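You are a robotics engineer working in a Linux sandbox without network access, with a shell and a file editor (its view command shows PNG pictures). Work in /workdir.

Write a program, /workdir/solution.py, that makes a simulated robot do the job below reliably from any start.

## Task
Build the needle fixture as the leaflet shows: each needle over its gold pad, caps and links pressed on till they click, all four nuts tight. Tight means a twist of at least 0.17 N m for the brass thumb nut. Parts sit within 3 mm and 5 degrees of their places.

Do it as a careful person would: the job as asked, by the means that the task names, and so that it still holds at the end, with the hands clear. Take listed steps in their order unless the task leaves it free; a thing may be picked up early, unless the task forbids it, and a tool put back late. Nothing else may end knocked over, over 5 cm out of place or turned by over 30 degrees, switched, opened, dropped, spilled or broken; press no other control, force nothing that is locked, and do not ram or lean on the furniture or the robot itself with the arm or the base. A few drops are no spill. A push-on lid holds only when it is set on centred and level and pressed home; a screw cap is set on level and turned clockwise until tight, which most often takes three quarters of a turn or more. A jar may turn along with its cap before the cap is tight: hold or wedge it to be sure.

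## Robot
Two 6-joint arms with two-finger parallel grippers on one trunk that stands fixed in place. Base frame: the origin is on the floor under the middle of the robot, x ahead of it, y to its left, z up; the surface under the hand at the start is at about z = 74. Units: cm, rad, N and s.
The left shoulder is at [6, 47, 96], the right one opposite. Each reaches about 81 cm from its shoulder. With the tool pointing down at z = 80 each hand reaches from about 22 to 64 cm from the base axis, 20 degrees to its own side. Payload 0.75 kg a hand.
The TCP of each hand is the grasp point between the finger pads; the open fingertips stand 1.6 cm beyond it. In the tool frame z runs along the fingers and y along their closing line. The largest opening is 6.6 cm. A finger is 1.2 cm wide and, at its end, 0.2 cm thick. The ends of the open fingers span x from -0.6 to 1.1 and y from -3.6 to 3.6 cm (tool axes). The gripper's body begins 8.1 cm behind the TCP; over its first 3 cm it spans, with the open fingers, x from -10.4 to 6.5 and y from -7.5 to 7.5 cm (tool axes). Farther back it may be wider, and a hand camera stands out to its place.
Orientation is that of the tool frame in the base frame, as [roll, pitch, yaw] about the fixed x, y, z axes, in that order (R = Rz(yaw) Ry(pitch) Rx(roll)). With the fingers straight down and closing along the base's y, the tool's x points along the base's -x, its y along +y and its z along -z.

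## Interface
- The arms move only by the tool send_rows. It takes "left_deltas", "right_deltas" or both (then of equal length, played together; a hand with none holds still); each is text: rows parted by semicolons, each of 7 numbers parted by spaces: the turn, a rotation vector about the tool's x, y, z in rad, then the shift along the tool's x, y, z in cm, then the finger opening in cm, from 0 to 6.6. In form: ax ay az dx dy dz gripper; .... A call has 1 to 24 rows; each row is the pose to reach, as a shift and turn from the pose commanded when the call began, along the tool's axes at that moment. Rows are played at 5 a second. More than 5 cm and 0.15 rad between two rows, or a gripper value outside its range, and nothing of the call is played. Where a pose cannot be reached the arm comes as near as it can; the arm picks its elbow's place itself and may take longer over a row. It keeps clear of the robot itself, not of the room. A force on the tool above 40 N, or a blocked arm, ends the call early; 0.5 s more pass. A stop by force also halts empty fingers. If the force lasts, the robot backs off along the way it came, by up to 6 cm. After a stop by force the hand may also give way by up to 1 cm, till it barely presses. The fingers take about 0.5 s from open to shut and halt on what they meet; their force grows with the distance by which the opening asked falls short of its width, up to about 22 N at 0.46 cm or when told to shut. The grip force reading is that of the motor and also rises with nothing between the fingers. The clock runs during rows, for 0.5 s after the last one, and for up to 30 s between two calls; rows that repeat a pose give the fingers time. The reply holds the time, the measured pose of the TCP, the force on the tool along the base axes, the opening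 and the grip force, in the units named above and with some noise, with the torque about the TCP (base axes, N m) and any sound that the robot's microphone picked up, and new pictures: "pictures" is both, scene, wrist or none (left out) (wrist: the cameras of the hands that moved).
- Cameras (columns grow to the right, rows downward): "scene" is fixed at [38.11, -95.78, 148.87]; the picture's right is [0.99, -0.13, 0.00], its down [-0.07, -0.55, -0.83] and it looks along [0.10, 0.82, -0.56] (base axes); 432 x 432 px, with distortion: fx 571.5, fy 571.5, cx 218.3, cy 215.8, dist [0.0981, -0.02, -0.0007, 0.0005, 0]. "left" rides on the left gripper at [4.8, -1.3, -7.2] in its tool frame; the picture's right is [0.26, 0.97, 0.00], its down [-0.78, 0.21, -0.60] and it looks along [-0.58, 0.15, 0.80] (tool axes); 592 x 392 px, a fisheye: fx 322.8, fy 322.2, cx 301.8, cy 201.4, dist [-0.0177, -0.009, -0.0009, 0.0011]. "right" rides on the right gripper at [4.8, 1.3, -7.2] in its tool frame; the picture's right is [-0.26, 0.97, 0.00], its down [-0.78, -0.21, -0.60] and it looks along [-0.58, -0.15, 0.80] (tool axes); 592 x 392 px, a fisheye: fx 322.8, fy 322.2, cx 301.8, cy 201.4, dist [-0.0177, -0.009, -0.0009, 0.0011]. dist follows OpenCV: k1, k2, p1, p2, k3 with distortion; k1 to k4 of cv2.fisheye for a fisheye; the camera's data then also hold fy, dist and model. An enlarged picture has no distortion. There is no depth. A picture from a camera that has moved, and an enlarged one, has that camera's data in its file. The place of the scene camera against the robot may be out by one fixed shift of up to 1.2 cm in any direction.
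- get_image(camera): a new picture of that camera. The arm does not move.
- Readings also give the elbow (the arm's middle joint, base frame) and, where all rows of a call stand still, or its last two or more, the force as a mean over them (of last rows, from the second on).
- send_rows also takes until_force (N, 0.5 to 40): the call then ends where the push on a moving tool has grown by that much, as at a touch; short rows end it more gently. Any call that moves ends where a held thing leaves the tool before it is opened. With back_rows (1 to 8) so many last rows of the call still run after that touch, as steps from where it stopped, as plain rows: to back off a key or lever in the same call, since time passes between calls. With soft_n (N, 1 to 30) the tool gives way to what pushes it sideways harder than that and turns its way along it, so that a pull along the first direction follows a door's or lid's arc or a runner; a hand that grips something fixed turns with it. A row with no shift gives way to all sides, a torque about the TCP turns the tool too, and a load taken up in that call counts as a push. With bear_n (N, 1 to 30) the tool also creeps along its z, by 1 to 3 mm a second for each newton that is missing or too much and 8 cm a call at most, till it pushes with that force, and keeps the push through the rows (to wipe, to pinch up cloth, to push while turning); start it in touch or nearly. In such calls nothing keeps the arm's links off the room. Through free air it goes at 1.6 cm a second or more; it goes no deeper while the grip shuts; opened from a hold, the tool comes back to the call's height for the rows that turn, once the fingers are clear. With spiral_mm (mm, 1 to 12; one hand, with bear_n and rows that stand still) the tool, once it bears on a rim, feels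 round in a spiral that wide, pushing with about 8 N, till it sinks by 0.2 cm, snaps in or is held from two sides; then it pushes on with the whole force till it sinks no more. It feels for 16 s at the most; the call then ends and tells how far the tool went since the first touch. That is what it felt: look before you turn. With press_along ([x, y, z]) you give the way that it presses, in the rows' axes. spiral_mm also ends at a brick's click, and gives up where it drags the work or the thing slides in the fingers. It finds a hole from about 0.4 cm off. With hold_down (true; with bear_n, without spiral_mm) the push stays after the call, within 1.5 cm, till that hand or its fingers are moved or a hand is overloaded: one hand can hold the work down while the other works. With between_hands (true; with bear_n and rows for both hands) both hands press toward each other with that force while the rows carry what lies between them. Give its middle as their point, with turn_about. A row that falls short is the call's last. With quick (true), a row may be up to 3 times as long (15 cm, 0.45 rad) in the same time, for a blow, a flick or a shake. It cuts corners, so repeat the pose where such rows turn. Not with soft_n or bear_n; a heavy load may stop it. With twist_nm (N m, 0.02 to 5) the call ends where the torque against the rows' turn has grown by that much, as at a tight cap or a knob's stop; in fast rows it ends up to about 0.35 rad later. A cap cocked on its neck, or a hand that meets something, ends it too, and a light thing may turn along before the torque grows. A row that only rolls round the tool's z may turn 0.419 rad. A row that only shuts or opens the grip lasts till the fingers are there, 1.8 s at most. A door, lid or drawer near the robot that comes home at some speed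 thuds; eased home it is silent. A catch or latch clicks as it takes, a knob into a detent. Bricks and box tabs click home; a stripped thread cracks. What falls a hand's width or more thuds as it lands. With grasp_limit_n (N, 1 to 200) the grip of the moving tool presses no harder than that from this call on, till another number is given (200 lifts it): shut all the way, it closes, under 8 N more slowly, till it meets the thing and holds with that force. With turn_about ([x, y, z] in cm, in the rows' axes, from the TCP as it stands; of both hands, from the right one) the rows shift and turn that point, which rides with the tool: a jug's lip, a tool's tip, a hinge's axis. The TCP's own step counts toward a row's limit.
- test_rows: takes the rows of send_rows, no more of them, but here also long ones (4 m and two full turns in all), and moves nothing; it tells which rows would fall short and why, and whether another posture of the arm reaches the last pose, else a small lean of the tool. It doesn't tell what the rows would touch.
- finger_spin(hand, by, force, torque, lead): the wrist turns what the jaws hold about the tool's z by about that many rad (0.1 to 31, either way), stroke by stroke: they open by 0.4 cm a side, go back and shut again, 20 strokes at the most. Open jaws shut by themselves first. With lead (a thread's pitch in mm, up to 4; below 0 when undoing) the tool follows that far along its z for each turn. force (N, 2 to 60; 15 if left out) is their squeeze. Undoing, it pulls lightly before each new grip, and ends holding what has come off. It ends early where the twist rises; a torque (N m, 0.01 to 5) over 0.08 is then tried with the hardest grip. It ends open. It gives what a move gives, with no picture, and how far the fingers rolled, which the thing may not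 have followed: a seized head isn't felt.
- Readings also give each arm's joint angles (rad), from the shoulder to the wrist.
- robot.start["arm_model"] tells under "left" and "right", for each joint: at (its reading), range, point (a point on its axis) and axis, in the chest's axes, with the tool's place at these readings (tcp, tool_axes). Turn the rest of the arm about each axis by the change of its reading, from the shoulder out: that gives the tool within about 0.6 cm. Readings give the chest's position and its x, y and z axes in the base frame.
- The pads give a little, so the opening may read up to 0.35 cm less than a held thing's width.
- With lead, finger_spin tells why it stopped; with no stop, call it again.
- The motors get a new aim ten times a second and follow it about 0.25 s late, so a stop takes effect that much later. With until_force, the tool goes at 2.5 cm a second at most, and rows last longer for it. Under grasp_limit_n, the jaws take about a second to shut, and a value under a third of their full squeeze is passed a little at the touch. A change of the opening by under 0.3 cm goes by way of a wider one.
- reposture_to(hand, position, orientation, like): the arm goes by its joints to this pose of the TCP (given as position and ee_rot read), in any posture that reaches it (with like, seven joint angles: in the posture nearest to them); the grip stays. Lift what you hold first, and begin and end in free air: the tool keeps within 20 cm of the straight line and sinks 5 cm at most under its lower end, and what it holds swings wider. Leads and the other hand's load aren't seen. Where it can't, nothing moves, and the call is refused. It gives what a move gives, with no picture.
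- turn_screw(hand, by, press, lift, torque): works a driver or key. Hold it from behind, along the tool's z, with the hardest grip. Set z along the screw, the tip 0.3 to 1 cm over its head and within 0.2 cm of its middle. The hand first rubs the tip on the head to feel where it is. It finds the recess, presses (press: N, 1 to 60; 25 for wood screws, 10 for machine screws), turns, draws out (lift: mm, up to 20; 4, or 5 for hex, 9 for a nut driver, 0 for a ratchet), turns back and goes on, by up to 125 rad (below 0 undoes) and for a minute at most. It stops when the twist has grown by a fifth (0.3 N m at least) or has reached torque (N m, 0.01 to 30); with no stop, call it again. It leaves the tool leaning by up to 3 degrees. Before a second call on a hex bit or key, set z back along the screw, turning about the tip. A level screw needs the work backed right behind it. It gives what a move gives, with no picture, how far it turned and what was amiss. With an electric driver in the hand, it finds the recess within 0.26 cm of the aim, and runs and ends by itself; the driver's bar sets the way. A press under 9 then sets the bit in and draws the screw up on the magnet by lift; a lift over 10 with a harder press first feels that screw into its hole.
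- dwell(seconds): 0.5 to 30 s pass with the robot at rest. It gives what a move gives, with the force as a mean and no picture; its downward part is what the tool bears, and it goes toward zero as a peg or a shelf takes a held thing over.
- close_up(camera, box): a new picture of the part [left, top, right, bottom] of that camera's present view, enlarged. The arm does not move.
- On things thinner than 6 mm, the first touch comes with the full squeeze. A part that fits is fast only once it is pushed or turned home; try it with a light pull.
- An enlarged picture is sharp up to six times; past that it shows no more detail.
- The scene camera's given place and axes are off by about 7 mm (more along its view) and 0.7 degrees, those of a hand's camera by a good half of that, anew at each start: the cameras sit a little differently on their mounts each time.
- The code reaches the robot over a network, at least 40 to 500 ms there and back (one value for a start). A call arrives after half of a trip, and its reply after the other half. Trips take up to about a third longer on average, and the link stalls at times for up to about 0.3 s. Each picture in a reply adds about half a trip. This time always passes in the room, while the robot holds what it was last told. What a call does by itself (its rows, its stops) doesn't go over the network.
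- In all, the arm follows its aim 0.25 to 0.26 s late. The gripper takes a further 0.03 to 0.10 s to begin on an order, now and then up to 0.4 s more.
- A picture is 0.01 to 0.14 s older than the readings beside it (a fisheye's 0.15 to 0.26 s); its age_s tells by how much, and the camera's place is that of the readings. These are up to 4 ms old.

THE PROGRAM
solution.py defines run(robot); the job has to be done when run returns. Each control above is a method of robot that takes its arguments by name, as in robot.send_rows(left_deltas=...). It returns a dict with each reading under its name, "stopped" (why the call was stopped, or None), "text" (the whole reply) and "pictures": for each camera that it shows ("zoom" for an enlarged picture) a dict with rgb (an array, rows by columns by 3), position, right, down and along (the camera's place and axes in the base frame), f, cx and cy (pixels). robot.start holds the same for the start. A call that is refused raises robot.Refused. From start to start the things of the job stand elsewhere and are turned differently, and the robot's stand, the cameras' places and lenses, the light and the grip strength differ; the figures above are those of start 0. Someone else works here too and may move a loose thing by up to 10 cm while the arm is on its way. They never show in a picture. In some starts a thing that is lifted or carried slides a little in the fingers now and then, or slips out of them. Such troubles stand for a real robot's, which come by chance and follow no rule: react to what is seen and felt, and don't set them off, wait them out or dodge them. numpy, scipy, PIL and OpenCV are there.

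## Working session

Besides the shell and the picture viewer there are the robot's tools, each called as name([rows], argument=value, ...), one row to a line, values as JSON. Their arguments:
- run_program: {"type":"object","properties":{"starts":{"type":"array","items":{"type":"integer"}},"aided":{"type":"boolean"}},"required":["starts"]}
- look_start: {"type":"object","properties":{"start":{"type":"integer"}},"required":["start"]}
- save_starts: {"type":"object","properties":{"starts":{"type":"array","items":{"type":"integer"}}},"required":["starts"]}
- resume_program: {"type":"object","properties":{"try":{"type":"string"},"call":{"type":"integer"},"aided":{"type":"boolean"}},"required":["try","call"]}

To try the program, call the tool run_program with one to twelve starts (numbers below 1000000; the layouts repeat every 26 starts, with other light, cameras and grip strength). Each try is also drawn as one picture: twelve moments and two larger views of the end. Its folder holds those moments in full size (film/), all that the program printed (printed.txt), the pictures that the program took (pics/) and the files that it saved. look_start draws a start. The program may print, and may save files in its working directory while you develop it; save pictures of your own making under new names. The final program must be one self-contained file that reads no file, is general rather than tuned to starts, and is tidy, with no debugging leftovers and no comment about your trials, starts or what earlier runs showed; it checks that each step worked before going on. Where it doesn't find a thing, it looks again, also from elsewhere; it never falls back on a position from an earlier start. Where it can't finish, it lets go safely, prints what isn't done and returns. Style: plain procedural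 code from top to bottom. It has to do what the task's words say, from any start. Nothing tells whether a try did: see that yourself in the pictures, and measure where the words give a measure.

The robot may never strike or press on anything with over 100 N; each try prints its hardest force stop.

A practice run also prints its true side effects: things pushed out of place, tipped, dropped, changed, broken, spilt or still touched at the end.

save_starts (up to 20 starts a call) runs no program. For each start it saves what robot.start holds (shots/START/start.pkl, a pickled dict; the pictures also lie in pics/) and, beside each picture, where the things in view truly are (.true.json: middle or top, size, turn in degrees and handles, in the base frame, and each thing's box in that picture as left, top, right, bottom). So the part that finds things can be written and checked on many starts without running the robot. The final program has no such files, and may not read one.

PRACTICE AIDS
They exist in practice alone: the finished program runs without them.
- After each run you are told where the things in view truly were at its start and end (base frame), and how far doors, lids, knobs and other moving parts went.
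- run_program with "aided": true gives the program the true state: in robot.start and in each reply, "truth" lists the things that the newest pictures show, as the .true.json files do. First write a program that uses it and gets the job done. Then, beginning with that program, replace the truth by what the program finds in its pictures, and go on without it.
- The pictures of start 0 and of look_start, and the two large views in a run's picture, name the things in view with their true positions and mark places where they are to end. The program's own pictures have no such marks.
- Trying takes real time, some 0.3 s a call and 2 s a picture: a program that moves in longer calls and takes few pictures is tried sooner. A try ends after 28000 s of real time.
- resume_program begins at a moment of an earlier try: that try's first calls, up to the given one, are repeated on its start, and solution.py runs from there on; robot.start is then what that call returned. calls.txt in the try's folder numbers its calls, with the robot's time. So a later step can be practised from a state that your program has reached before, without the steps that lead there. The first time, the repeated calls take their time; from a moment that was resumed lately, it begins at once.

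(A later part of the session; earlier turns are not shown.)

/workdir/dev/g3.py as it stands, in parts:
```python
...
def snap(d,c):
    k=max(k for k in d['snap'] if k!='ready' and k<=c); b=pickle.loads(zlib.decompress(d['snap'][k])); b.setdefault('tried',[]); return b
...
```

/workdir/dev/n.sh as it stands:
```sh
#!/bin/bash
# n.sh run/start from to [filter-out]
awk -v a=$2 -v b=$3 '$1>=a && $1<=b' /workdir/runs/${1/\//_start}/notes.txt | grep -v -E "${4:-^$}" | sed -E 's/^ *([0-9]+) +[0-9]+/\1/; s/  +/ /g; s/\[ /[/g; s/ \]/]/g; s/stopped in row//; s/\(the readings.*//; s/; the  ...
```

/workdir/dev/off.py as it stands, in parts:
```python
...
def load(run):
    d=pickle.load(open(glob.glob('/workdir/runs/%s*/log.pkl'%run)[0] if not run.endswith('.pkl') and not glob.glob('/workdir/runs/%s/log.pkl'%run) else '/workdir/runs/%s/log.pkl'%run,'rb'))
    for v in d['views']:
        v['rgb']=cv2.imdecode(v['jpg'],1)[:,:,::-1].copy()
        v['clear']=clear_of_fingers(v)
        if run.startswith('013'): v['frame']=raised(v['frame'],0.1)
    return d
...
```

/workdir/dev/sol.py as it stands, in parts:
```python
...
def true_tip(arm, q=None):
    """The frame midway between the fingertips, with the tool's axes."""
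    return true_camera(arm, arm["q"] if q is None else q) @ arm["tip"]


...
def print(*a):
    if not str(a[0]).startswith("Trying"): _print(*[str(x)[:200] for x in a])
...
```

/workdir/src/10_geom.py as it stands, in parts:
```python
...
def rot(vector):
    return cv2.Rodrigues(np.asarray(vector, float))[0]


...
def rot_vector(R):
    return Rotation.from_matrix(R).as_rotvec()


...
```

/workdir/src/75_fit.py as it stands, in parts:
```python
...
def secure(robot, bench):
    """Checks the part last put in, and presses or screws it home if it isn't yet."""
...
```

run_program(starts=[104,106,108,110,112,114,116,118,120,122,126,129], aided=false)

```text
start 104: the program ran to its end; ended at 1024 s after 503 calls; force stops 0; side effects: none; picture: runs/031_start104/film.png
truly, at the start (base frame, cm): fixture base middle [55.5, -1.5, 76.5], turned -90.0 degrees; board nest middle [40.9, 4.7, 74.6], turned -87.0 degrees; red test board middle [40.1, -11.9, 74.8], turned -126.0 degrees; steel pillar middle [41.7, -26.0, 75.2], turned -49.0 degrees; red needle arm middle [57.5, 15.7, 75.9], turned -1.0 degrees; steel pillar middle [33.0, -15.9, 75.2], turned 176.0 degrees; yellow needle arm middle [51.3, 14.7, 75.9], turned -168.0 degrees; steel pillar middle [47.5, -27.9, 75.2], turned -116.0 degrees; green needle arm middle [64.0, 19.3, 75.9], turned -169.0 degrees; steel pillar middle [55.3, -17.3, 75.2], turned 155.0 degrees; black needle arm middle [33.3, 7.7, 74.5], turned -18.0 degrees; white retaining cap middle [33.0, -2.4, 74.8], turned -99.0 degrees; white retaining cap middle [50.0, -17.4, 74.8], turned -72.0 degrees; brass thumb nut middle [59.6, -24.0, 75.0], turned -5.0 degrees; brass thumb nut middle [39.8, -21.0, 75.0],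 turned -9.0 degrees; brass thumb nut middle [32.5, -20.9, 75.0], turned 22.0 degrees
truly, at the end (base frame, cm): fixture base middle [42.8, -15.9, 76.5], turned -96.0 degrees; board nest middle [39.9, -15.6, 75.7], turned -96.0 degrees; red test board middle [39.9, -15.6, 76.9], turned -96.0 degrees; steel pillar middle [48.8, -9.3, 76.3], turned -73.0 degrees; red needle arm middle [57.5, 15.7, 75.9], turned -1.0 degrees; steel pillar middle [33.0, -15.9, 75.2], turned 176.0 degrees; yellow needle arm middle [51.3, 14.7, 75.9], turned -168.0 degrees; steel pillar middle [52.7, -28.9, 75.2], turned 172.0 degrees; green needle arm middle [64.0, 19.3, 75.9], turned -169.0 degrees; steel pillar middle [48.2, -14.0, 76.3], turned -168.0 degrees; black needle arm middle [33.3, 7.7, 74.5], turned -18.0 degrees; white retaining cap middle [40.4, -10.1, 77.2], turned -90.0 degrees; white retaining cap middle [39.2, -21.2, 77.2], turned -69.0 degrees; brass thumb nut middle [59.6, -24.0, 75.0], turned -5.0 degrees; brass thumb nut middle [38.9, -29.2, 75.0], turned 59.0 degrees; brass thumb nut middle [32.5, -20.9, 75.0], turned 22.0 degrees
Not done: pillar, pillar, pillar, red arm, yellow arm, green arm, black arm, nut, nut, nut, nut
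troubles 32 cpu 239 wall 1797 MB 220

start 106: the program ran to its end; ended at 2703 s after 1243 calls; force stops 0; side effects: none; picture: runs/031_start106/film.png
truly, at the start (base frame, cm): fixture base middle [60.5, -6.5, 76.5], turned -90.0 degrees; board nest middle [44.4, -7.3, 74.6], turned 6.0 degrees; red test board middle [39.6, -17.5, 74.8], turned -75.0 degrees; steel pillar middle [48.3, -32.1, 75.2], turned 167.0 degrees; red needle arm middle [45.6, 1.0, 74.5], turned -51.0 degrees; steel pillar middle [71.2, -22.1, 75.2], turned 89.0 degrees; yellow needle arm middle [52.6, 11.8, 75.9], turned 0.0 degrees; steel pillar middle [45.9, -18.3, 75.2], turned 9.0 degrees; green needle arm middle [38.1, 20.0, 74.5], turned 87.0 degrees; steel pillar middle [73.4, -29.0, 75.2], turned -160.0 degrees; black needle arm middle [60.2, 10.2, 75.6], turned -69.0 degrees; white retaining cap middle [49.5, 20.1, 74.8], turned 27.0 degrees; white retaining cap middle [62.6, -29.7, 74.8], turned 1.0 degrees; brass thumb nut middle [58.4, -24.6, 75.0], turned -124.0 degrees; brass thumb nut middle [47.5, -22.5, 75.0], turned 121.0 degrees; brass thumb nut middle [65.7, -22.5, 75.0], turned -163.0 degrees
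truly, at the end (base frame, cm): fixture base middle [45.1, -18.6, 76.5], turned -117.0 degrees; board nest middle [42.4, -17.2, 75.7], turned 63.0 degrees; red test board middle [42.5, -17.2, 76.9], turned -117.0 degrees; steel pillar middle [50.7, -18.8, 76.3], turned 96.0 degrees; red needle arm middle [49.4, -14.8, 77.3], turned -84.0 degrees; steel pillar middle [48.6, -23.1, 76.3], turned 83.0 degrees; yellow needle arm middle [47.8, -17.9, 77.3], turned -104.0 degrees; steel pillar middle [52.9, -14.4, 76.3], turned -53.0 degrees; green needle arm middle [46.3, -21.1, 77.3], turned -128.0 degrees; steel pillar middle [46.5, -27.3, 76.3], turned 51.0 degrees; black needle arm middle [44.7, -24.2, 77.3], turned -149.0 degrees; white retaining cap middle [39.9, -22.2, 77.2], turned -60.0 degrees; white retaining cap middle [44.9, -12.2, 77.2], turned -160.0 degrees; brass thumb nut middle [50.8, -18.8, 79.4], turned -85.0 degrees; brass thumb nut middle [52.9, -14.5, 79.4], turned 158.0 degrees; brass thumb nut middle [46.5, -27.3, 79.4], turned -114.0 degrees
The fixture is built.
troubles 14 cpu 666 wall 4874 MB 239

start 108: the program ran to its end; ended at 2243 s after 968 calls; force stops 0; side effects: none; picture: runs/031_start108/film.png
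truly, at the start (base frame, cm): fixture base middle [55.5, -1.5, 76.5], turned -90.0 degrees; board nest middle [41.5, 3.7, 74.6], turned -87.0 degrees; red test board middle [41.0, -9.0, 74.8], turned -94.0 degrees; steel pillar middle [32.2, 8.5, 75.2], turned -148.0 degrees; red needle arm middle [57.1, 16.8, 75.9], turned -49.0 degrees; steel pillar middle [46.5, -16.2, 75.2], turned 48.0 degrees; yellow needle arm middle [42.6, 8.9, 75.0], turned -28.0 degrees; steel pillar middle [31.0, -15.5, 75.2], turned 2.0 degrees; green needle arm middle [59.9, 25.3, 74.5], turned -179.0 degrees; steel pillar middle [63.2, -24.6, 75.2], turned -156.0 degrees; black needle arm middle [63.8, 19.5, 76.1], turned 175.0 degrees; white retaining cap middle [33.6, -6.7, 74.8], turned -108.0 degrees; white retaining cap middle [34.2, -26.5, 74.8], turned -6.0 degrees; brass thumb nut middle [39.5, -25.3, 75.0], turned -156.0 degrees; brass thumb nut middle [51.5, -25.0, 75.0], turned 9.0 degrees; brass thumb nut middle [41.9, -18.9, 75.0], turned -84.0 degrees
truly, at the end (base frame, cm): fixture base middle [41.8, -13.8, 76.5], turned -105.0 degrees; board nest middle [38.9, -13.0, 75.7], turned -105.0 degrees; red test board middle [39.0, -13.0, 76.9], turned -105.0 degrees; steel pillar middle [46.1, -17.5, 76.3], turned -88.0 degrees; red needle arm middle [45.3, -9.2, 77.3], turned -73.0 degrees; steel pillar middle [48.7, -8.2, 76.3], turned 17.0 degrees; yellow needle arm middle [44.4, -12.6, 77.3], turned -93.0 degrees; steel pillar middle [47.4, -12.9, 76.3], turned 53.0 degrees; green needle arm middle [43.4, -16.0, 77.3], turned -117.0 degrees; steel pillar middle [44.9, -22.1, 76.3], turned -139.0 degrees; black needle arm middle [42.5, -19.4, 77.3], turned -138.0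 degrees; white retaining cap middle [40.4, -7.6, 77.2], turned -31.0 degrees; white retaining cap middle [37.4, -18.4, 77.2], turned -35.0 degrees; brass thumb nut middle [48.7, -8.2, 79.4], turned -95.0 degrees; brass thumb nut middle [46.1, -17.5, 79.4], turned 67.0 degrees; brass thumb nut middle [47.4, -12.8, 79.4], turned 149.0 degrees
The fixture is built.
troubles 2 cpu 304 wall 3981 MB 228

start 110: the program ran to its end; ended at 2948 s after 1362 calls; force stops 0; side effects: none; picture: runs/031_start110/film.png
truly, at the start (base frame, cm): fixture base middle [55.5, 8.5, 76.5], turned -90.0 degrees; board nest middle [38.0, 14.4, 74.6], turned -90.0 degrees; red test board middle [57.0, -9.2, 74.8], turned -76.0 degrees; steel pillar middle [49.2, -11.4, 75.2], turned 150.0 degrees; red needle arm middle [56.6, 25.5, 75.9], turned -154.0 degrees; steel pillar middle [41.8, -14.9, 75.2], turned -49.0 degrees; yellow needle arm middle [49.1, 26.6, 75.9], turned 11.0 degrees; steel pillar middle [56.3, -18.5, 75.2], turned -108.0 degrees; green needle arm middle [64.0, 36.1, 75.6], turned 172.0 degrees; steel pillar middle [32.0, -4.9, 75.2], turned -46.0 degrees; black needle arm middle [37.7, 18.7, 75.1], turned -52.0 degrees; white retaining cap middle [43.9, -0.9, 74.8], turned -23.0 degrees; white retaining cap middle [38.0, -6.4, 74.8], turned 113.0 degrees; brass thumb nut middle [50.4, -16.1, 75.0], turned 121.0 degrees; brass thumb nut middle [36.7, -16.1, 75.0], turned -173.0 degrees; brass thumb nut middle [36.3, 2.1, 75.0], turned -124.0 degrees
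truly, at the end (base frame, cm): fixture base middle [39.0, -9.8, 76.5], turned -101.0 degrees; board nest middle [36.1, -9.2, 75.7], turned 78.0 degrees; red test board middle [36.2, -9.2, 76.9], turned -101.0 degrees; steel pillar middle [44.6, -8.5, 76.3], turned -172.0 degrees; red needle arm middle [42.2, -5.1, 77.3], turned -69.0 degrees; steel pillar middle [45.6, -3.7, 76.3], turned -78.0 degrees; yellow needle arm middle [41.6, -8.5, 77.3], turned -89.0 degrees; steel pillar middle [42.7, -17.9, 76.3], turned 132.0 degrees; green needle arm middle [40.8, -11.9, 77.3], turned -113.0 degrees; steel pillar middle [43.7, -13.1, 76.3], turned -53.0 degrees; black needle arm middle [40.1, -15.4, 77.3], turned -134.0 degrees; white retaining cap middle [35.0, -14.7, 77.2], turned -171.0 degrees; white retaining cap middle [37.2, -3.7, 77.2], turned 55.0 degrees; brass thumb nut middle [44.6, -8.5, 79.4], turned 92.0 degrees; brass thumb nut middle [45.5, -3.8, 79.4], turned -143.0 degrees; brass thumb nut middle [43.6, -13.2, 79.4], turned -129.0 degrees
Not done: nut
troubles 16 cpu 601 wall 5111 MB 239

start 112: the program ran to its end; ended at 2566 s after 1044 calls; force stops 0; side effects: none; picture: runs/031_start112/film.png
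truly, at the start (base frame, cm): fixture base middle [55.5, -1.5, 76.5], turned -90.0 degrees; board nest middle [41.5, 3.7, 74.6], turned -87.0 degrees; red test board middle [40.8, -11.3, 74.8], turned -98.0 degrees; steel pillar middle [52.2, -22.3, 75.2], turned 131.0 degrees; red needle arm middle [68.5, 26.4, 74.5], turned -63.0 degrees; steel pillar middle [63.9, -16.2, 75.2], turned -117.0 degrees; yellow needle arm middle [43.0, 9.0, 75.4], turned 30.0 degrees; steel pillar middle [56.7, -23.1, 75.2], turned -38.0 degrees; green needle arm middle [60.9, 14.6, 76.0], turned -9.0 degrees; steel pillar middle [46.7, -16.7, 75.2], turned -160.0 degrees; black needle arm middle [52.2, 16.3, 75.9], turned 0.0 degrees; white retaining cap middle [32.7, 4.4, 74.8], turned -107.0 degrees; white retaining cap middle [33.7, -2.8, 74.8], turned -24.0 degrees; brass thumb nut middle [41.9, -24.6, 75.0], turned 7.0 degrees; brass thumb nut middle [34.1, -11.8, 75.0], turned -51.0 degrees; brass thumb nut middle [56.3, -17.5, 75.0], turned -170.0 degrees
truly, at the end (base frame, cm): fixture base middle [40.5, -13.3, 76.5], turned -114.0 degrees; board nest middle [37.8, -12.1, 75.7], turned -115.0 degrees; red test board middle [37.8, -12.1, 76.9], turned -115.0 degrees; steel pillar middle [46.2, -13.3, 76.3], turned 128.0 degrees; red needle arm middle [44.6, -9.4, 77.3], turned -82.0 degrees; steel pillar middle [42.3, -22.0, 76.3], turned 23.0 degrees; yellow needle arm middle [43.2, -12.6, 77.3], turned -102.0 degrees; steel pillar middle [48.2, -8.8, 76.3], turned -74.0 degrees; green needle arm middle [41.7, -15.8, 77.3], turned -126.0 degrees; steel pillar middle [44.2, -17.6, 76.3], turned 30.0 degrees; black needle arm middle [40.3, -19.0, 77.3], turned -147.0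 degrees; white retaining cap middle [35.4, -17.2, 77.2], turned 52.0 degrees; white retaining cap middle [40.0, -7.0, 77.2], turned -78.0 degrees; brass thumb nut middle [48.2, -8.9, 79.4], turned -19.0 degrees; brass thumb nut middle [46.2, -13.3, 79.4], turned -95.0 degrees; brass thumb nut middle [44.2, -17.6, 79.4], turned -122.0 degrees
The fixture is built.
troubles 4 cpu 344 wall 4628 MB 227

start 114: the program ran to its end; ended at 1760 s after 794 calls; force stops 0; side effects: none; picture: runs/031_start114/film.png
truly, at the start (base frame, cm): fixture base middle [55.5, -1.5, 76.5], turned -90.0 degrees; board nest middle [41.4, 3.6, 74.6], turned -91.0 degrees; red test board middle [42.2, -10.0, 74.8], turned -80.0 degrees; steel pillar middle [30.5, -18.4, 75.2], turned 81.0 degrees; red needle arm middle [55.4, 19.6, 75.9], turned 179.0 degrees; steel pillar middle [38.9, -26.9, 75.2], turned 159.0 degrees; yellow needle arm middle [47.6, 16.8, 75.9], turned 0.0 degrees; steel pillar middle [56.0, -22.3, 75.2], turned -57.0 degrees; green needle arm middle [61.7, 21.9, 75.6], turned 125.0 degrees; steel pillar middle [50.9, -17.1, 75.2], turned -136.0 degrees; black needle arm middle [51.3, 18.9, 75.9], turned -175.0 degrees; white retaining cap middle [35.0, 0.5, 74.8], turned -90.0 degrees; white retaining cap middle [31.8, 6.0, 74.8], turned -115.0 degrees; brass thumb nut middle [34.8, -5.7, 75.0], turned -3.0 degrees; brass thumb nut middle [61.1, -19.4, 75.0], turned 42.0 degrees; brass thumb nut middle [39.6, -21.3, 75.0], turned -21.0 degrees
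truly, at the end (base frame, cm): fixture base middle [41.8, -14.2, 76.5], turned -106.0 degrees; board nest middle [39.0, -13.3, 75.7], turned -107.0 degrees; red test board middle [39.0, -13.3, 76.9], turned -107.0 degrees; steel pillar middle [47.5, -13.3, 76.3], turned -40.0 degrees; red needle arm middle [45.4, -9.7, 77.3], turned -74.0 degrees; steel pillar middle [46.2, -17.9, 76.3], turned -178.0 degrees; yellow needle arm middle [44.4, -13.1, 77.3], turned -94.0 degrees; steel pillar middle [44.8, -22.5, 76.3], turned -165.0 degrees; green needle arm middle [43.4, -16.5, 77.3], turned -118.0 degrees; steel pillar middle [48.9, -8.7, 76.3], turned -151.0 degrees; black needle arm middle [42.4, -19.8, 77.3], turned -139.0 degrees; white retaining cap middle [40.5, -8.0, 77.2], turned 149.0 degrees; white retaining cap middle [37.4, -18.7, 77.2], turned -12.0 degrees; brass thumb nut middle [47.5, -13.4, 79.4], turned -8.0 degrees; brass thumb nut middle [46.1, -18.0, 79.4], turned 27.0 degrees; brass thumb nut middle [48.9, -8.7, 79.4], turned 8.0 degrees
The fixture is built.
troubles 0 cpu 254 wall 3190 MB 224

start 116: the program ran to its end; ended at 2434 s after 964 calls; force stops 0; side effects: none; picture: runs/031_start116/film.png
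truly, at the start (base frame, cm): fixture base middle [55.5, -11.5, 76.5], turned -90.0 degrees; board nest middle [42.7, -8.4, 74.6], turned -83.0 degrees; red test board middle [37.2, -22.8, 74.8], turned -9.0 degrees; steel pillar middle [40.0, -34.7, 75.2], turned 140.0 degrees; red needle arm middle [61.6, 6.3, 74.7], turned 92.0 degrees; steel pillar middle [45.2, -19.7, 75.2], turned -163.0 degrees; yellow needle arm middle [33.5, -10.0, 74.5], turned -53.0 degrees; steel pillar middle [64.5, -30.3, 75.2], turned -123.0 degrees; green needle arm middle [62.7, 14.2, 74.5], turned -70.0 degrees; steel pillar middle [44.0, -37.1, 75.2], turned 14.0 degrees; black needle arm middle [52.2, 6.3, 75.9], turned 0.0 degrees; white retaining cap middle [33.6, -31.3, 74.8], turned -25.0 degrees; white retaining cap middle [35.0, -16.1, 74.8], turned -90.0 degrees; brass thumb nut middle [54.0, -32.9, 75.0], turned 17.0 degrees; brass thumb nut middle [51.9, -27.2, 75.0], turned 18.0 degrees; brass thumb nut middle [45.1, -25.9, 75.0], turned 145.0 degrees
truly, at the end (base frame, cm): fixture base middle [45.3, -19.0, 76.5], turned -110.0 degrees; board nest middle [42.6, -18.0, 75.7], turned -110.0 degrees; red test board middle [42.6, -18.0, 76.9], turned -110.0 degrees; steel pillar middle [49.4, -23.0, 76.3], turned -53.0 degrees; red needle arm middle [49.1, -14.9, 77.3], turned -78.0 degrees; steel pillar middle [52.6, -14.1, 76.3], turned -142.0 degrees; yellow needle arm middle [48.1, -18.1, 77.3], turned -98.0 degrees; steel pillar middle [51.0, -18.6, 76.3], turned 93.0 degrees; green needle arm middle [46.7, -21.4, 77.3], turned -122.0 degrees; steel pillar middle [47.7, -27.5, 76.3], turned -148.0 degrees; black needle arm middle [45.5, -24.7, 77.3], turned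 -142.0 degrees; white retaining cap middle [44.4, -12.7, 77.2], turned 45.0 degrees; white retaining cap middle [40.6, -23.3, 77.2], turned -80.0 degrees; brass thumb nut middle [49.4, -23.1, 79.4], turned 62.0 degrees; brass thumb nut middle [52.7, -14.1, 79.4], turned 72.0 degrees; brass thumb nut middle [51.0, -18.6, 79.4], turned -159.0 degrees
The fixture is built.
troubles 7 cpu 318 wall 4268 MB 223

start 118: the program ran to its end; ended at 2320 s after 1019 calls; force stops 0; side effects: none; picture: runs/031_start118/film.png
truly, at the start (base frame, cm): fixture base middle [55.5, -1.5, 76.5], turned -90.0 degrees; board nest middle [41.5, 3.7, 74.6], turned -87.0 degrees; red test board middle [40.5, -14.2, 74.8], turned -97.0 degrees; steel pillar middle [54.3, -17.5, 75.2], turned 88.0 degrees; red needle arm middle [56.8, 16.3, 75.9], turned 0.0 degrees; steel pillar middle [37.2, -29.2, 75.2], turned -48.0 degrees; yellow needle arm middle [39.2, -1.3, 75.1], turned 13.0 degrees; steel pillar middle [48.8, -17.4, 75.2], turned -80.0 degrees; green needle arm middle [64.8, 25.3, 74.5], turned 168.0 degrees; steel pillar middle [68.7, -17.6, 75.2], turned 170.0 degrees; black needle arm middle [51.0, 18.0, 75.9], turned 144.0 degrees; white retaining cap middle [33.3, 3.6, 74.8], turned 29.0 degrees; white retaining cap middle [35.2, 11.2, 74.8], turned 89.0 degrees; brass thumb nut middle [44.2, -24.9, 75.0], turned 130.0 degrees; brass thumb nut middle [31.9, -2.7, 75.0], turned -167.0 degrees; brass thumb nut middle [33.3, -18.0, 75.0], turned -26.0 degrees
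truly, at the end (base frame, cm): fixture base middle [43.7, -16.2, 76.5], turned -96.0 degrees; board nest middle [40.7, -15.9, 75.7], turned -96.0 degrees; red test board middle [40.6, -15.9, 76.9], turned -96.0 degrees; steel pillar middle [48.7, -19.1, 76.3], turned 47.0 degrees; red needle arm middle [46.3, -11.2, 77.3], turned -63.0 degrees; yellow needle arm middle [46.0, -14.7, 77.3], turned -85.0 degrees; steel pillar middle [49.1, -14.3, 76.3], turned -58.0 degrees; green needle arm middle [45.7, -18.2, 77.3], turned -107.0 degrees; steel pillar middle [48.2, -23.9, 76.3], turned 52.0 degrees; black needle arm middle [45.3, -21.7, 77.3], turned -128.0 degrees; white retaining cap middle [41.2, -10.4, 77.2], turned -80.0 degrees; white retaining cap middle [40.1, -21.5, 77.2], turned 114.0 degrees; brass thumb nut middle [49.5, -9.6, 79.4], turned 115.0 degrees; brass thumb nut middle [48.6, -19.1, 79.4], turned 172.0 degrees; brass thumb nut middle [49.1, -14.3, 79.4], turned 10.0 degrees; brass thumb nut middle [48.1, -23.9, 79.4], turned 24.0 degrees
The fixture is built.
troubles 1 cpu 387 wall 4233 MB 229

start 120: the program ran to its end; ended at 1901 s after 851 calls; force stops 0; side effects: none; picture: runs/031_start120/film.png
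truly, at the start (base frame, cm): fixture base middle [55.5, -1.5, 76.5], turned -90.0 degrees; board nest middle [41.6, 1.5, 74.6], turned -78.0 degrees; red test board middle [40.3, -13.1, 74.8], turned -20.0 degrees; steel pillar middle [35.0, -26.3, 75.2], turned -13.0 degrees; red needle arm middle [56.8, 16.3, 75.9], turned 0.0 degrees; steel pillar middle [32.3, 5.7, 75.2], turned 42.0 degrees; yellow needle arm middle [38.4, 8.8, 74.5], turned 124.0 degrees; steel pillar middle [41.6, -25.8, 75.2], turned 75.0 degrees; green needle arm middle [61.4, 16.8, 75.9], turned 0.0 degrees; steel pillar middle [48.1, -14.4, 75.2], turned -140.0 degrees; black needle arm middle [46.6, 14.8, 75.9], turned 12.0 degrees; white retaining cap middle [49.6, -22.1, 74.8], turned -53.0 degrees; white retaining cap middle [31.2, -11.8, 74.8], turned -119.0 degrees; brass thumb nut middle [65.7, -15.0, 75.0], turned 171.0 degrees; brass thumb nut middle [55.9, -19.7, 75.0], turned -40.0 degrees; brass thumb nut middle [67.6, -24.0, 75.0], turned 125.0 degrees
truly, at the end (base frame, cm): fixture base middle [41.9, -14.3, 76.5], turned -103.0 degrees; board nest middle [39.0, -13.7, 75.7], turned -103.0 degrees; red test board middle [39.0, -13.7, 76.9], turned -103.0 degrees; steel pillar middle [48.6, -8.4, 76.3], turned 140.0 degrees; red needle arm middle [45.1, -9.7, 77.3], turned -70.0 degrees; steel pillar middle [47.4, -13.1, 76.3], turned -18.0 degrees; yellow needle arm middle [44.4, -13.1, 77.3], turned -91.0 degrees; steel pillar middle [46.4, -17.8, 76.3], turned 130.0 degrees; green needle arm middle [43.7, -16.5, 77.3], turned -114.0 degrees; steel pillar middle [45.4, -22.5, 76.3], turned 101.0 degrees; black needle arm middle [42.8, -20.0, 77.3], turned -134.0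 degrees; white retaining cap middle [37.7, -19.2, 77.2], turned -168.0 degrees; white retaining cap middle [40.2, -8.2, 77.2], turned -27.0 degrees; brass thumb nut middle [47.5, -13.1, 79.4], turned -115.0 degrees; brass thumb nut middle [48.5, -8.4, 79.4], turned -26.0 degrees; brass thumb nut middle [45.4, -22.5, 79.4], turned -105.0 degrees
The fixture is built.
troubles 2 cpu 272 wall 3484 MB 224

start 122: the program ran to its end; ended at 2086 s after 878 calls; force stops 0; side effects: none; picture: runs/031_start122/film.png
truly, at the start (base frame, cm): fixture base middle [55.5, -1.5, 76.5], turned -90.0 degrees; board nest middle [36.8, 2.3, 74.6], turned -154.0 degrees; red test board middle [40.6, -8.8, 74.8], turned 179.0 degrees; steel pillar middle [54.1, -19.9, 75.2], turned -170.0 degrees; red needle arm middle [56.8, 16.3, 75.9], turned 0.0 degrees; steel pillar middle [48.0, -16.0, 75.2], turned -136.0 degrees; yellow needle arm middle [68.2, 25.8, 74.5], turned -154.0 degrees; steel pillar middle [64.0, -21.8, 75.2], turned -114.0 degrees; green needle arm middle [43.8, 1.0, 74.5], turned -37.0 degrees; steel pillar middle [44.9, -21.2, 75.2], turned -108.0 degrees; black needle arm middle [49.2, 19.9, 75.9], turned -130.0 degrees; white retaining cap middle [39.6, -16.1, 74.8], turned -100.0 degrees; white retaining cap middle [52.4, -27.2, 74.8], turned 151.0 degrees; brass thumb nut middle [32.3, -12.0, 75.0], turned -85.0 degrees; brass thumb nut middle [59.7, -24.1, 75.0], turned 73.0 degrees; brass thumb nut middle [63.0, -16.7, 75.0], turned -145.0 degrees
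truly, at the end (base frame, cm): fixture base middle [42.3, -15.2, 76.5], turned -101.0 degrees; board nest middle [39.4, -14.7, 75.7], turned -101.0 degrees; red test board middle [39.5, -14.6, 76.9], turned -101.0 degrees; steel pillar middle [47.0, -18.5, 76.3], turned -162.0 degrees; red needle arm middle [45.5, -10.4, 77.3], turned -68.0 degrees; steel pillar middle [48.7, -9.1, 76.3], turned 64.0 degrees; yellow needle arm middle [44.9, -13.8, 77.3], turned -89.0 degrees; steel pillar middle [46.1, -23.3, 76.3], turned 85.0 degrees; green needle arm middle [44.1, -17.3, 77.3], turned -112.0 degrees; steel pillar middle [47.9, -13.8, 76.3], turned -86.0 degrees; black needle arm middle [43.5, -20.7, 77.3], turned -132.0 degrees; white retaining cap middle [40.4, -9.1, 77.2], turned -65.0 degrees; white retaining cap middle [38.4, -20.1, 77.2], turned 171.0 degrees; brass thumb nut middle [47.9, -13.8, 79.4], turned -21.0 degrees; brass thumb nut middle [47.0, -18.5, 79.4], turned 136.0 degrees; brass thumb nut middle [46.1, -23.2, 79.4], turned -168.0 degrees
The fixture is built.
troubles 0 cpu 287 wall 3670 MB 226

start 126: the program ran to its end; ended at 1725 s after 826 calls; force stops 0; side effects: none; picture: runs/031_start126/film.png
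truly, at the start (base frame, cm): fixture base middle [55.5, 3.5, 76.5], turned -90.0 degrees; board nest middle [41.5, 8.7, 74.6], turned -87.0 degrees; red test board middle [43.7, -6.8, 74.8], turned -86.0 degrees; steel pillar middle [35.4, 2.0, 75.2], turned 127.0 degrees; red needle arm middle [48.2, 23.4, 75.9], turned 176.0 degrees; steel pillar middle [58.6, -20.5, 75.2], turned -162.0 degrees; yellow needle arm middle [62.8, 32.1, 74.5], turned -164.0 degrees; steel pillar middle [40.0, -18.2, 75.2], turned 59.0 degrees; green needle arm middle [36.1, 12.1, 74.5], turned -180.0 degrees; steel pillar middle [62.5, -10.2, 75.2], turned 21.0 degrees; black needle arm middle [57.8, 26.4, 75.6], turned -4.0 degrees; white retaining cap middle [33.3, -16.0, 74.8], turned -170.0 degrees; white retaining cap middle [29.1, 4.4, 74.8], turned 7.0 degrees; brass thumb nut middle [49.9, -15.0, 75.0], turned -157.0 degrees; brass thumb nut middle [38.2, -13.5, 75.0], turned -3.0 degrees; brass thumb nut middle [33.7, -3.9, 75.0], turned 67.0 degrees
truly, at the end (base frame, cm): fixture base middle [41.4, -13.6, 76.5], turned -101.0 degrees; board nest middle [38.5, -13.0, 75.7], turned -101.0 degrees; red test board middle [38.5, -13.0, 76.9], turned -101.0 degrees; steel pillar middle [47.0, -12.2, 76.3], turned 22.0 degrees; red needle arm middle [44.6, -8.8, 77.3], turned -69.0 degrees; steel pillar middle [46.0, -16.9, 76.3], turned 172.0 degrees; yellow needle arm middle [43.9, -12.3, 77.3], turned -89.0 degrees; steel pillar middle [47.9, -7.5, 76.3], turned 102.0 degrees; green needle arm middle [43.2, -15.7, 77.3], turned -113.0 degrees; steel pillar middle [45.1, -21.6, 76.3], turned -125.0 degrees; black needle arm middle [42.5, -19.2, 77.3], turned -133.0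 degrees; white retaining cap middle [39.5, -7.5, 77.2], turned 178.0 degrees; white retaining cap middle [37.3, -18.5, 77.2], turned -139.0 degrees; brass thumb nut middle [46.0, -16.9, 79.4], turned -66.0 degrees; brass thumb nut middle [45.1, -21.6, 79.4], turned 13.0 degrees; brass thumb nut middle [46.9, -12.2, 79.4], turned 123.0 degrees
The fixture is built.
troubles 0 cpu 264 wall 3239 MB 217

start 129: the program ran to its end; ended at 1968 s after 897 calls; force stops 0; side effects: none; picture: runs/031_start129/film.png
truly, at the start (base frame, cm): fixture base middle [55.5, -1.5, 76.5], turned -90.0 degrees; board nest middle [41.5, 3.7, 74.6], turned -87.0 degrees; red test board middle [40.3, -11.6, 74.8], turned -93.0 degrees; steel pillar middle [34.3, -20.0, 75.2], turned -167.0 degrees; red needle arm middle [60.4, 15.8, 75.6], turned 93.0 degrees; steel pillar middle [50.8, -17.0, 75.2], turned -80.0 degrees; yellow needle arm middle [33.3, 7.8, 74.5], turned 166.0 degrees; steel pillar middle [61.9, -18.9, 75.2], turned 157.0 degrees; green needle arm middle [61.7, 27.1, 74.5], turned -86.0 degrees; steel pillar middle [53.9, -27.3, 75.2], turned -109.0 degrees; black needle arm middle [51.7, 20.4, 75.9], turned -2.0 degrees; white retaining cap middle [32.9, 1.0, 74.8], turned -90.0 degrees; white retaining cap middle [31.3, -12.9, 74.8], turned -65.0 degrees; brass thumb nut middle [43.0, -20.9, 75.0], turned -14.0 degrees; brass thumb nut middle [55.8, -16.8, 75.0], turned 93.0 degrees; brass thumb nut middle [33.4, -5.1, 75.0], turned -132.0 degrees
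truly, at the end (base frame, cm): fixture base middle [43.6, -17.0, 76.5], turned -93.0 degrees; board nest middle [40.6, -16.8, 75.7], turned -93.0 degrees; red test board middle [40.6, -16.8, 76.9], turned -93.0 degrees; steel pillar middle [48.9, -14.8, 76.3], turned -117.0 degrees; red needle arm middle [46.0, -11.8, 77.3], turned -60.0 degrees; steel pillar middle [48.7, -19.6, 76.3], turned -127.0 degrees; yellow needle arm middle [45.9, -15.4, 77.3], turned -81.0 degrees; steel pillar middle [48.5, -24.4, 76.3], turned -85.0 degrees; green needle arm middle [45.6, -18.8, 77.3], turned -105.0 degrees; steel pillar middle [49.1, -10.1, 76.3], turned -76.0 degrees; black needle arm middle [45.5, -22.3, 77.3], turned -125.0 degrees; white retaining cap middle [40.3, -22.4, 77.2], turned 103.0 degrees; white retaining cap middle [40.8, -11.2, 77.2], turned -112.0 degrees; brass thumb nut middle [48.4, -24.4, 79.4], turned -31.0 degrees; brass thumb nut middle [48.6, -19.6, 79.4], turned -97.0 degrees; brass thumb nut middle [48.9, -14.8, 79.4], turned 146.0 degrees
The fixture is built.
troubles 0 cpu 271 wall 3576 MB 222
```

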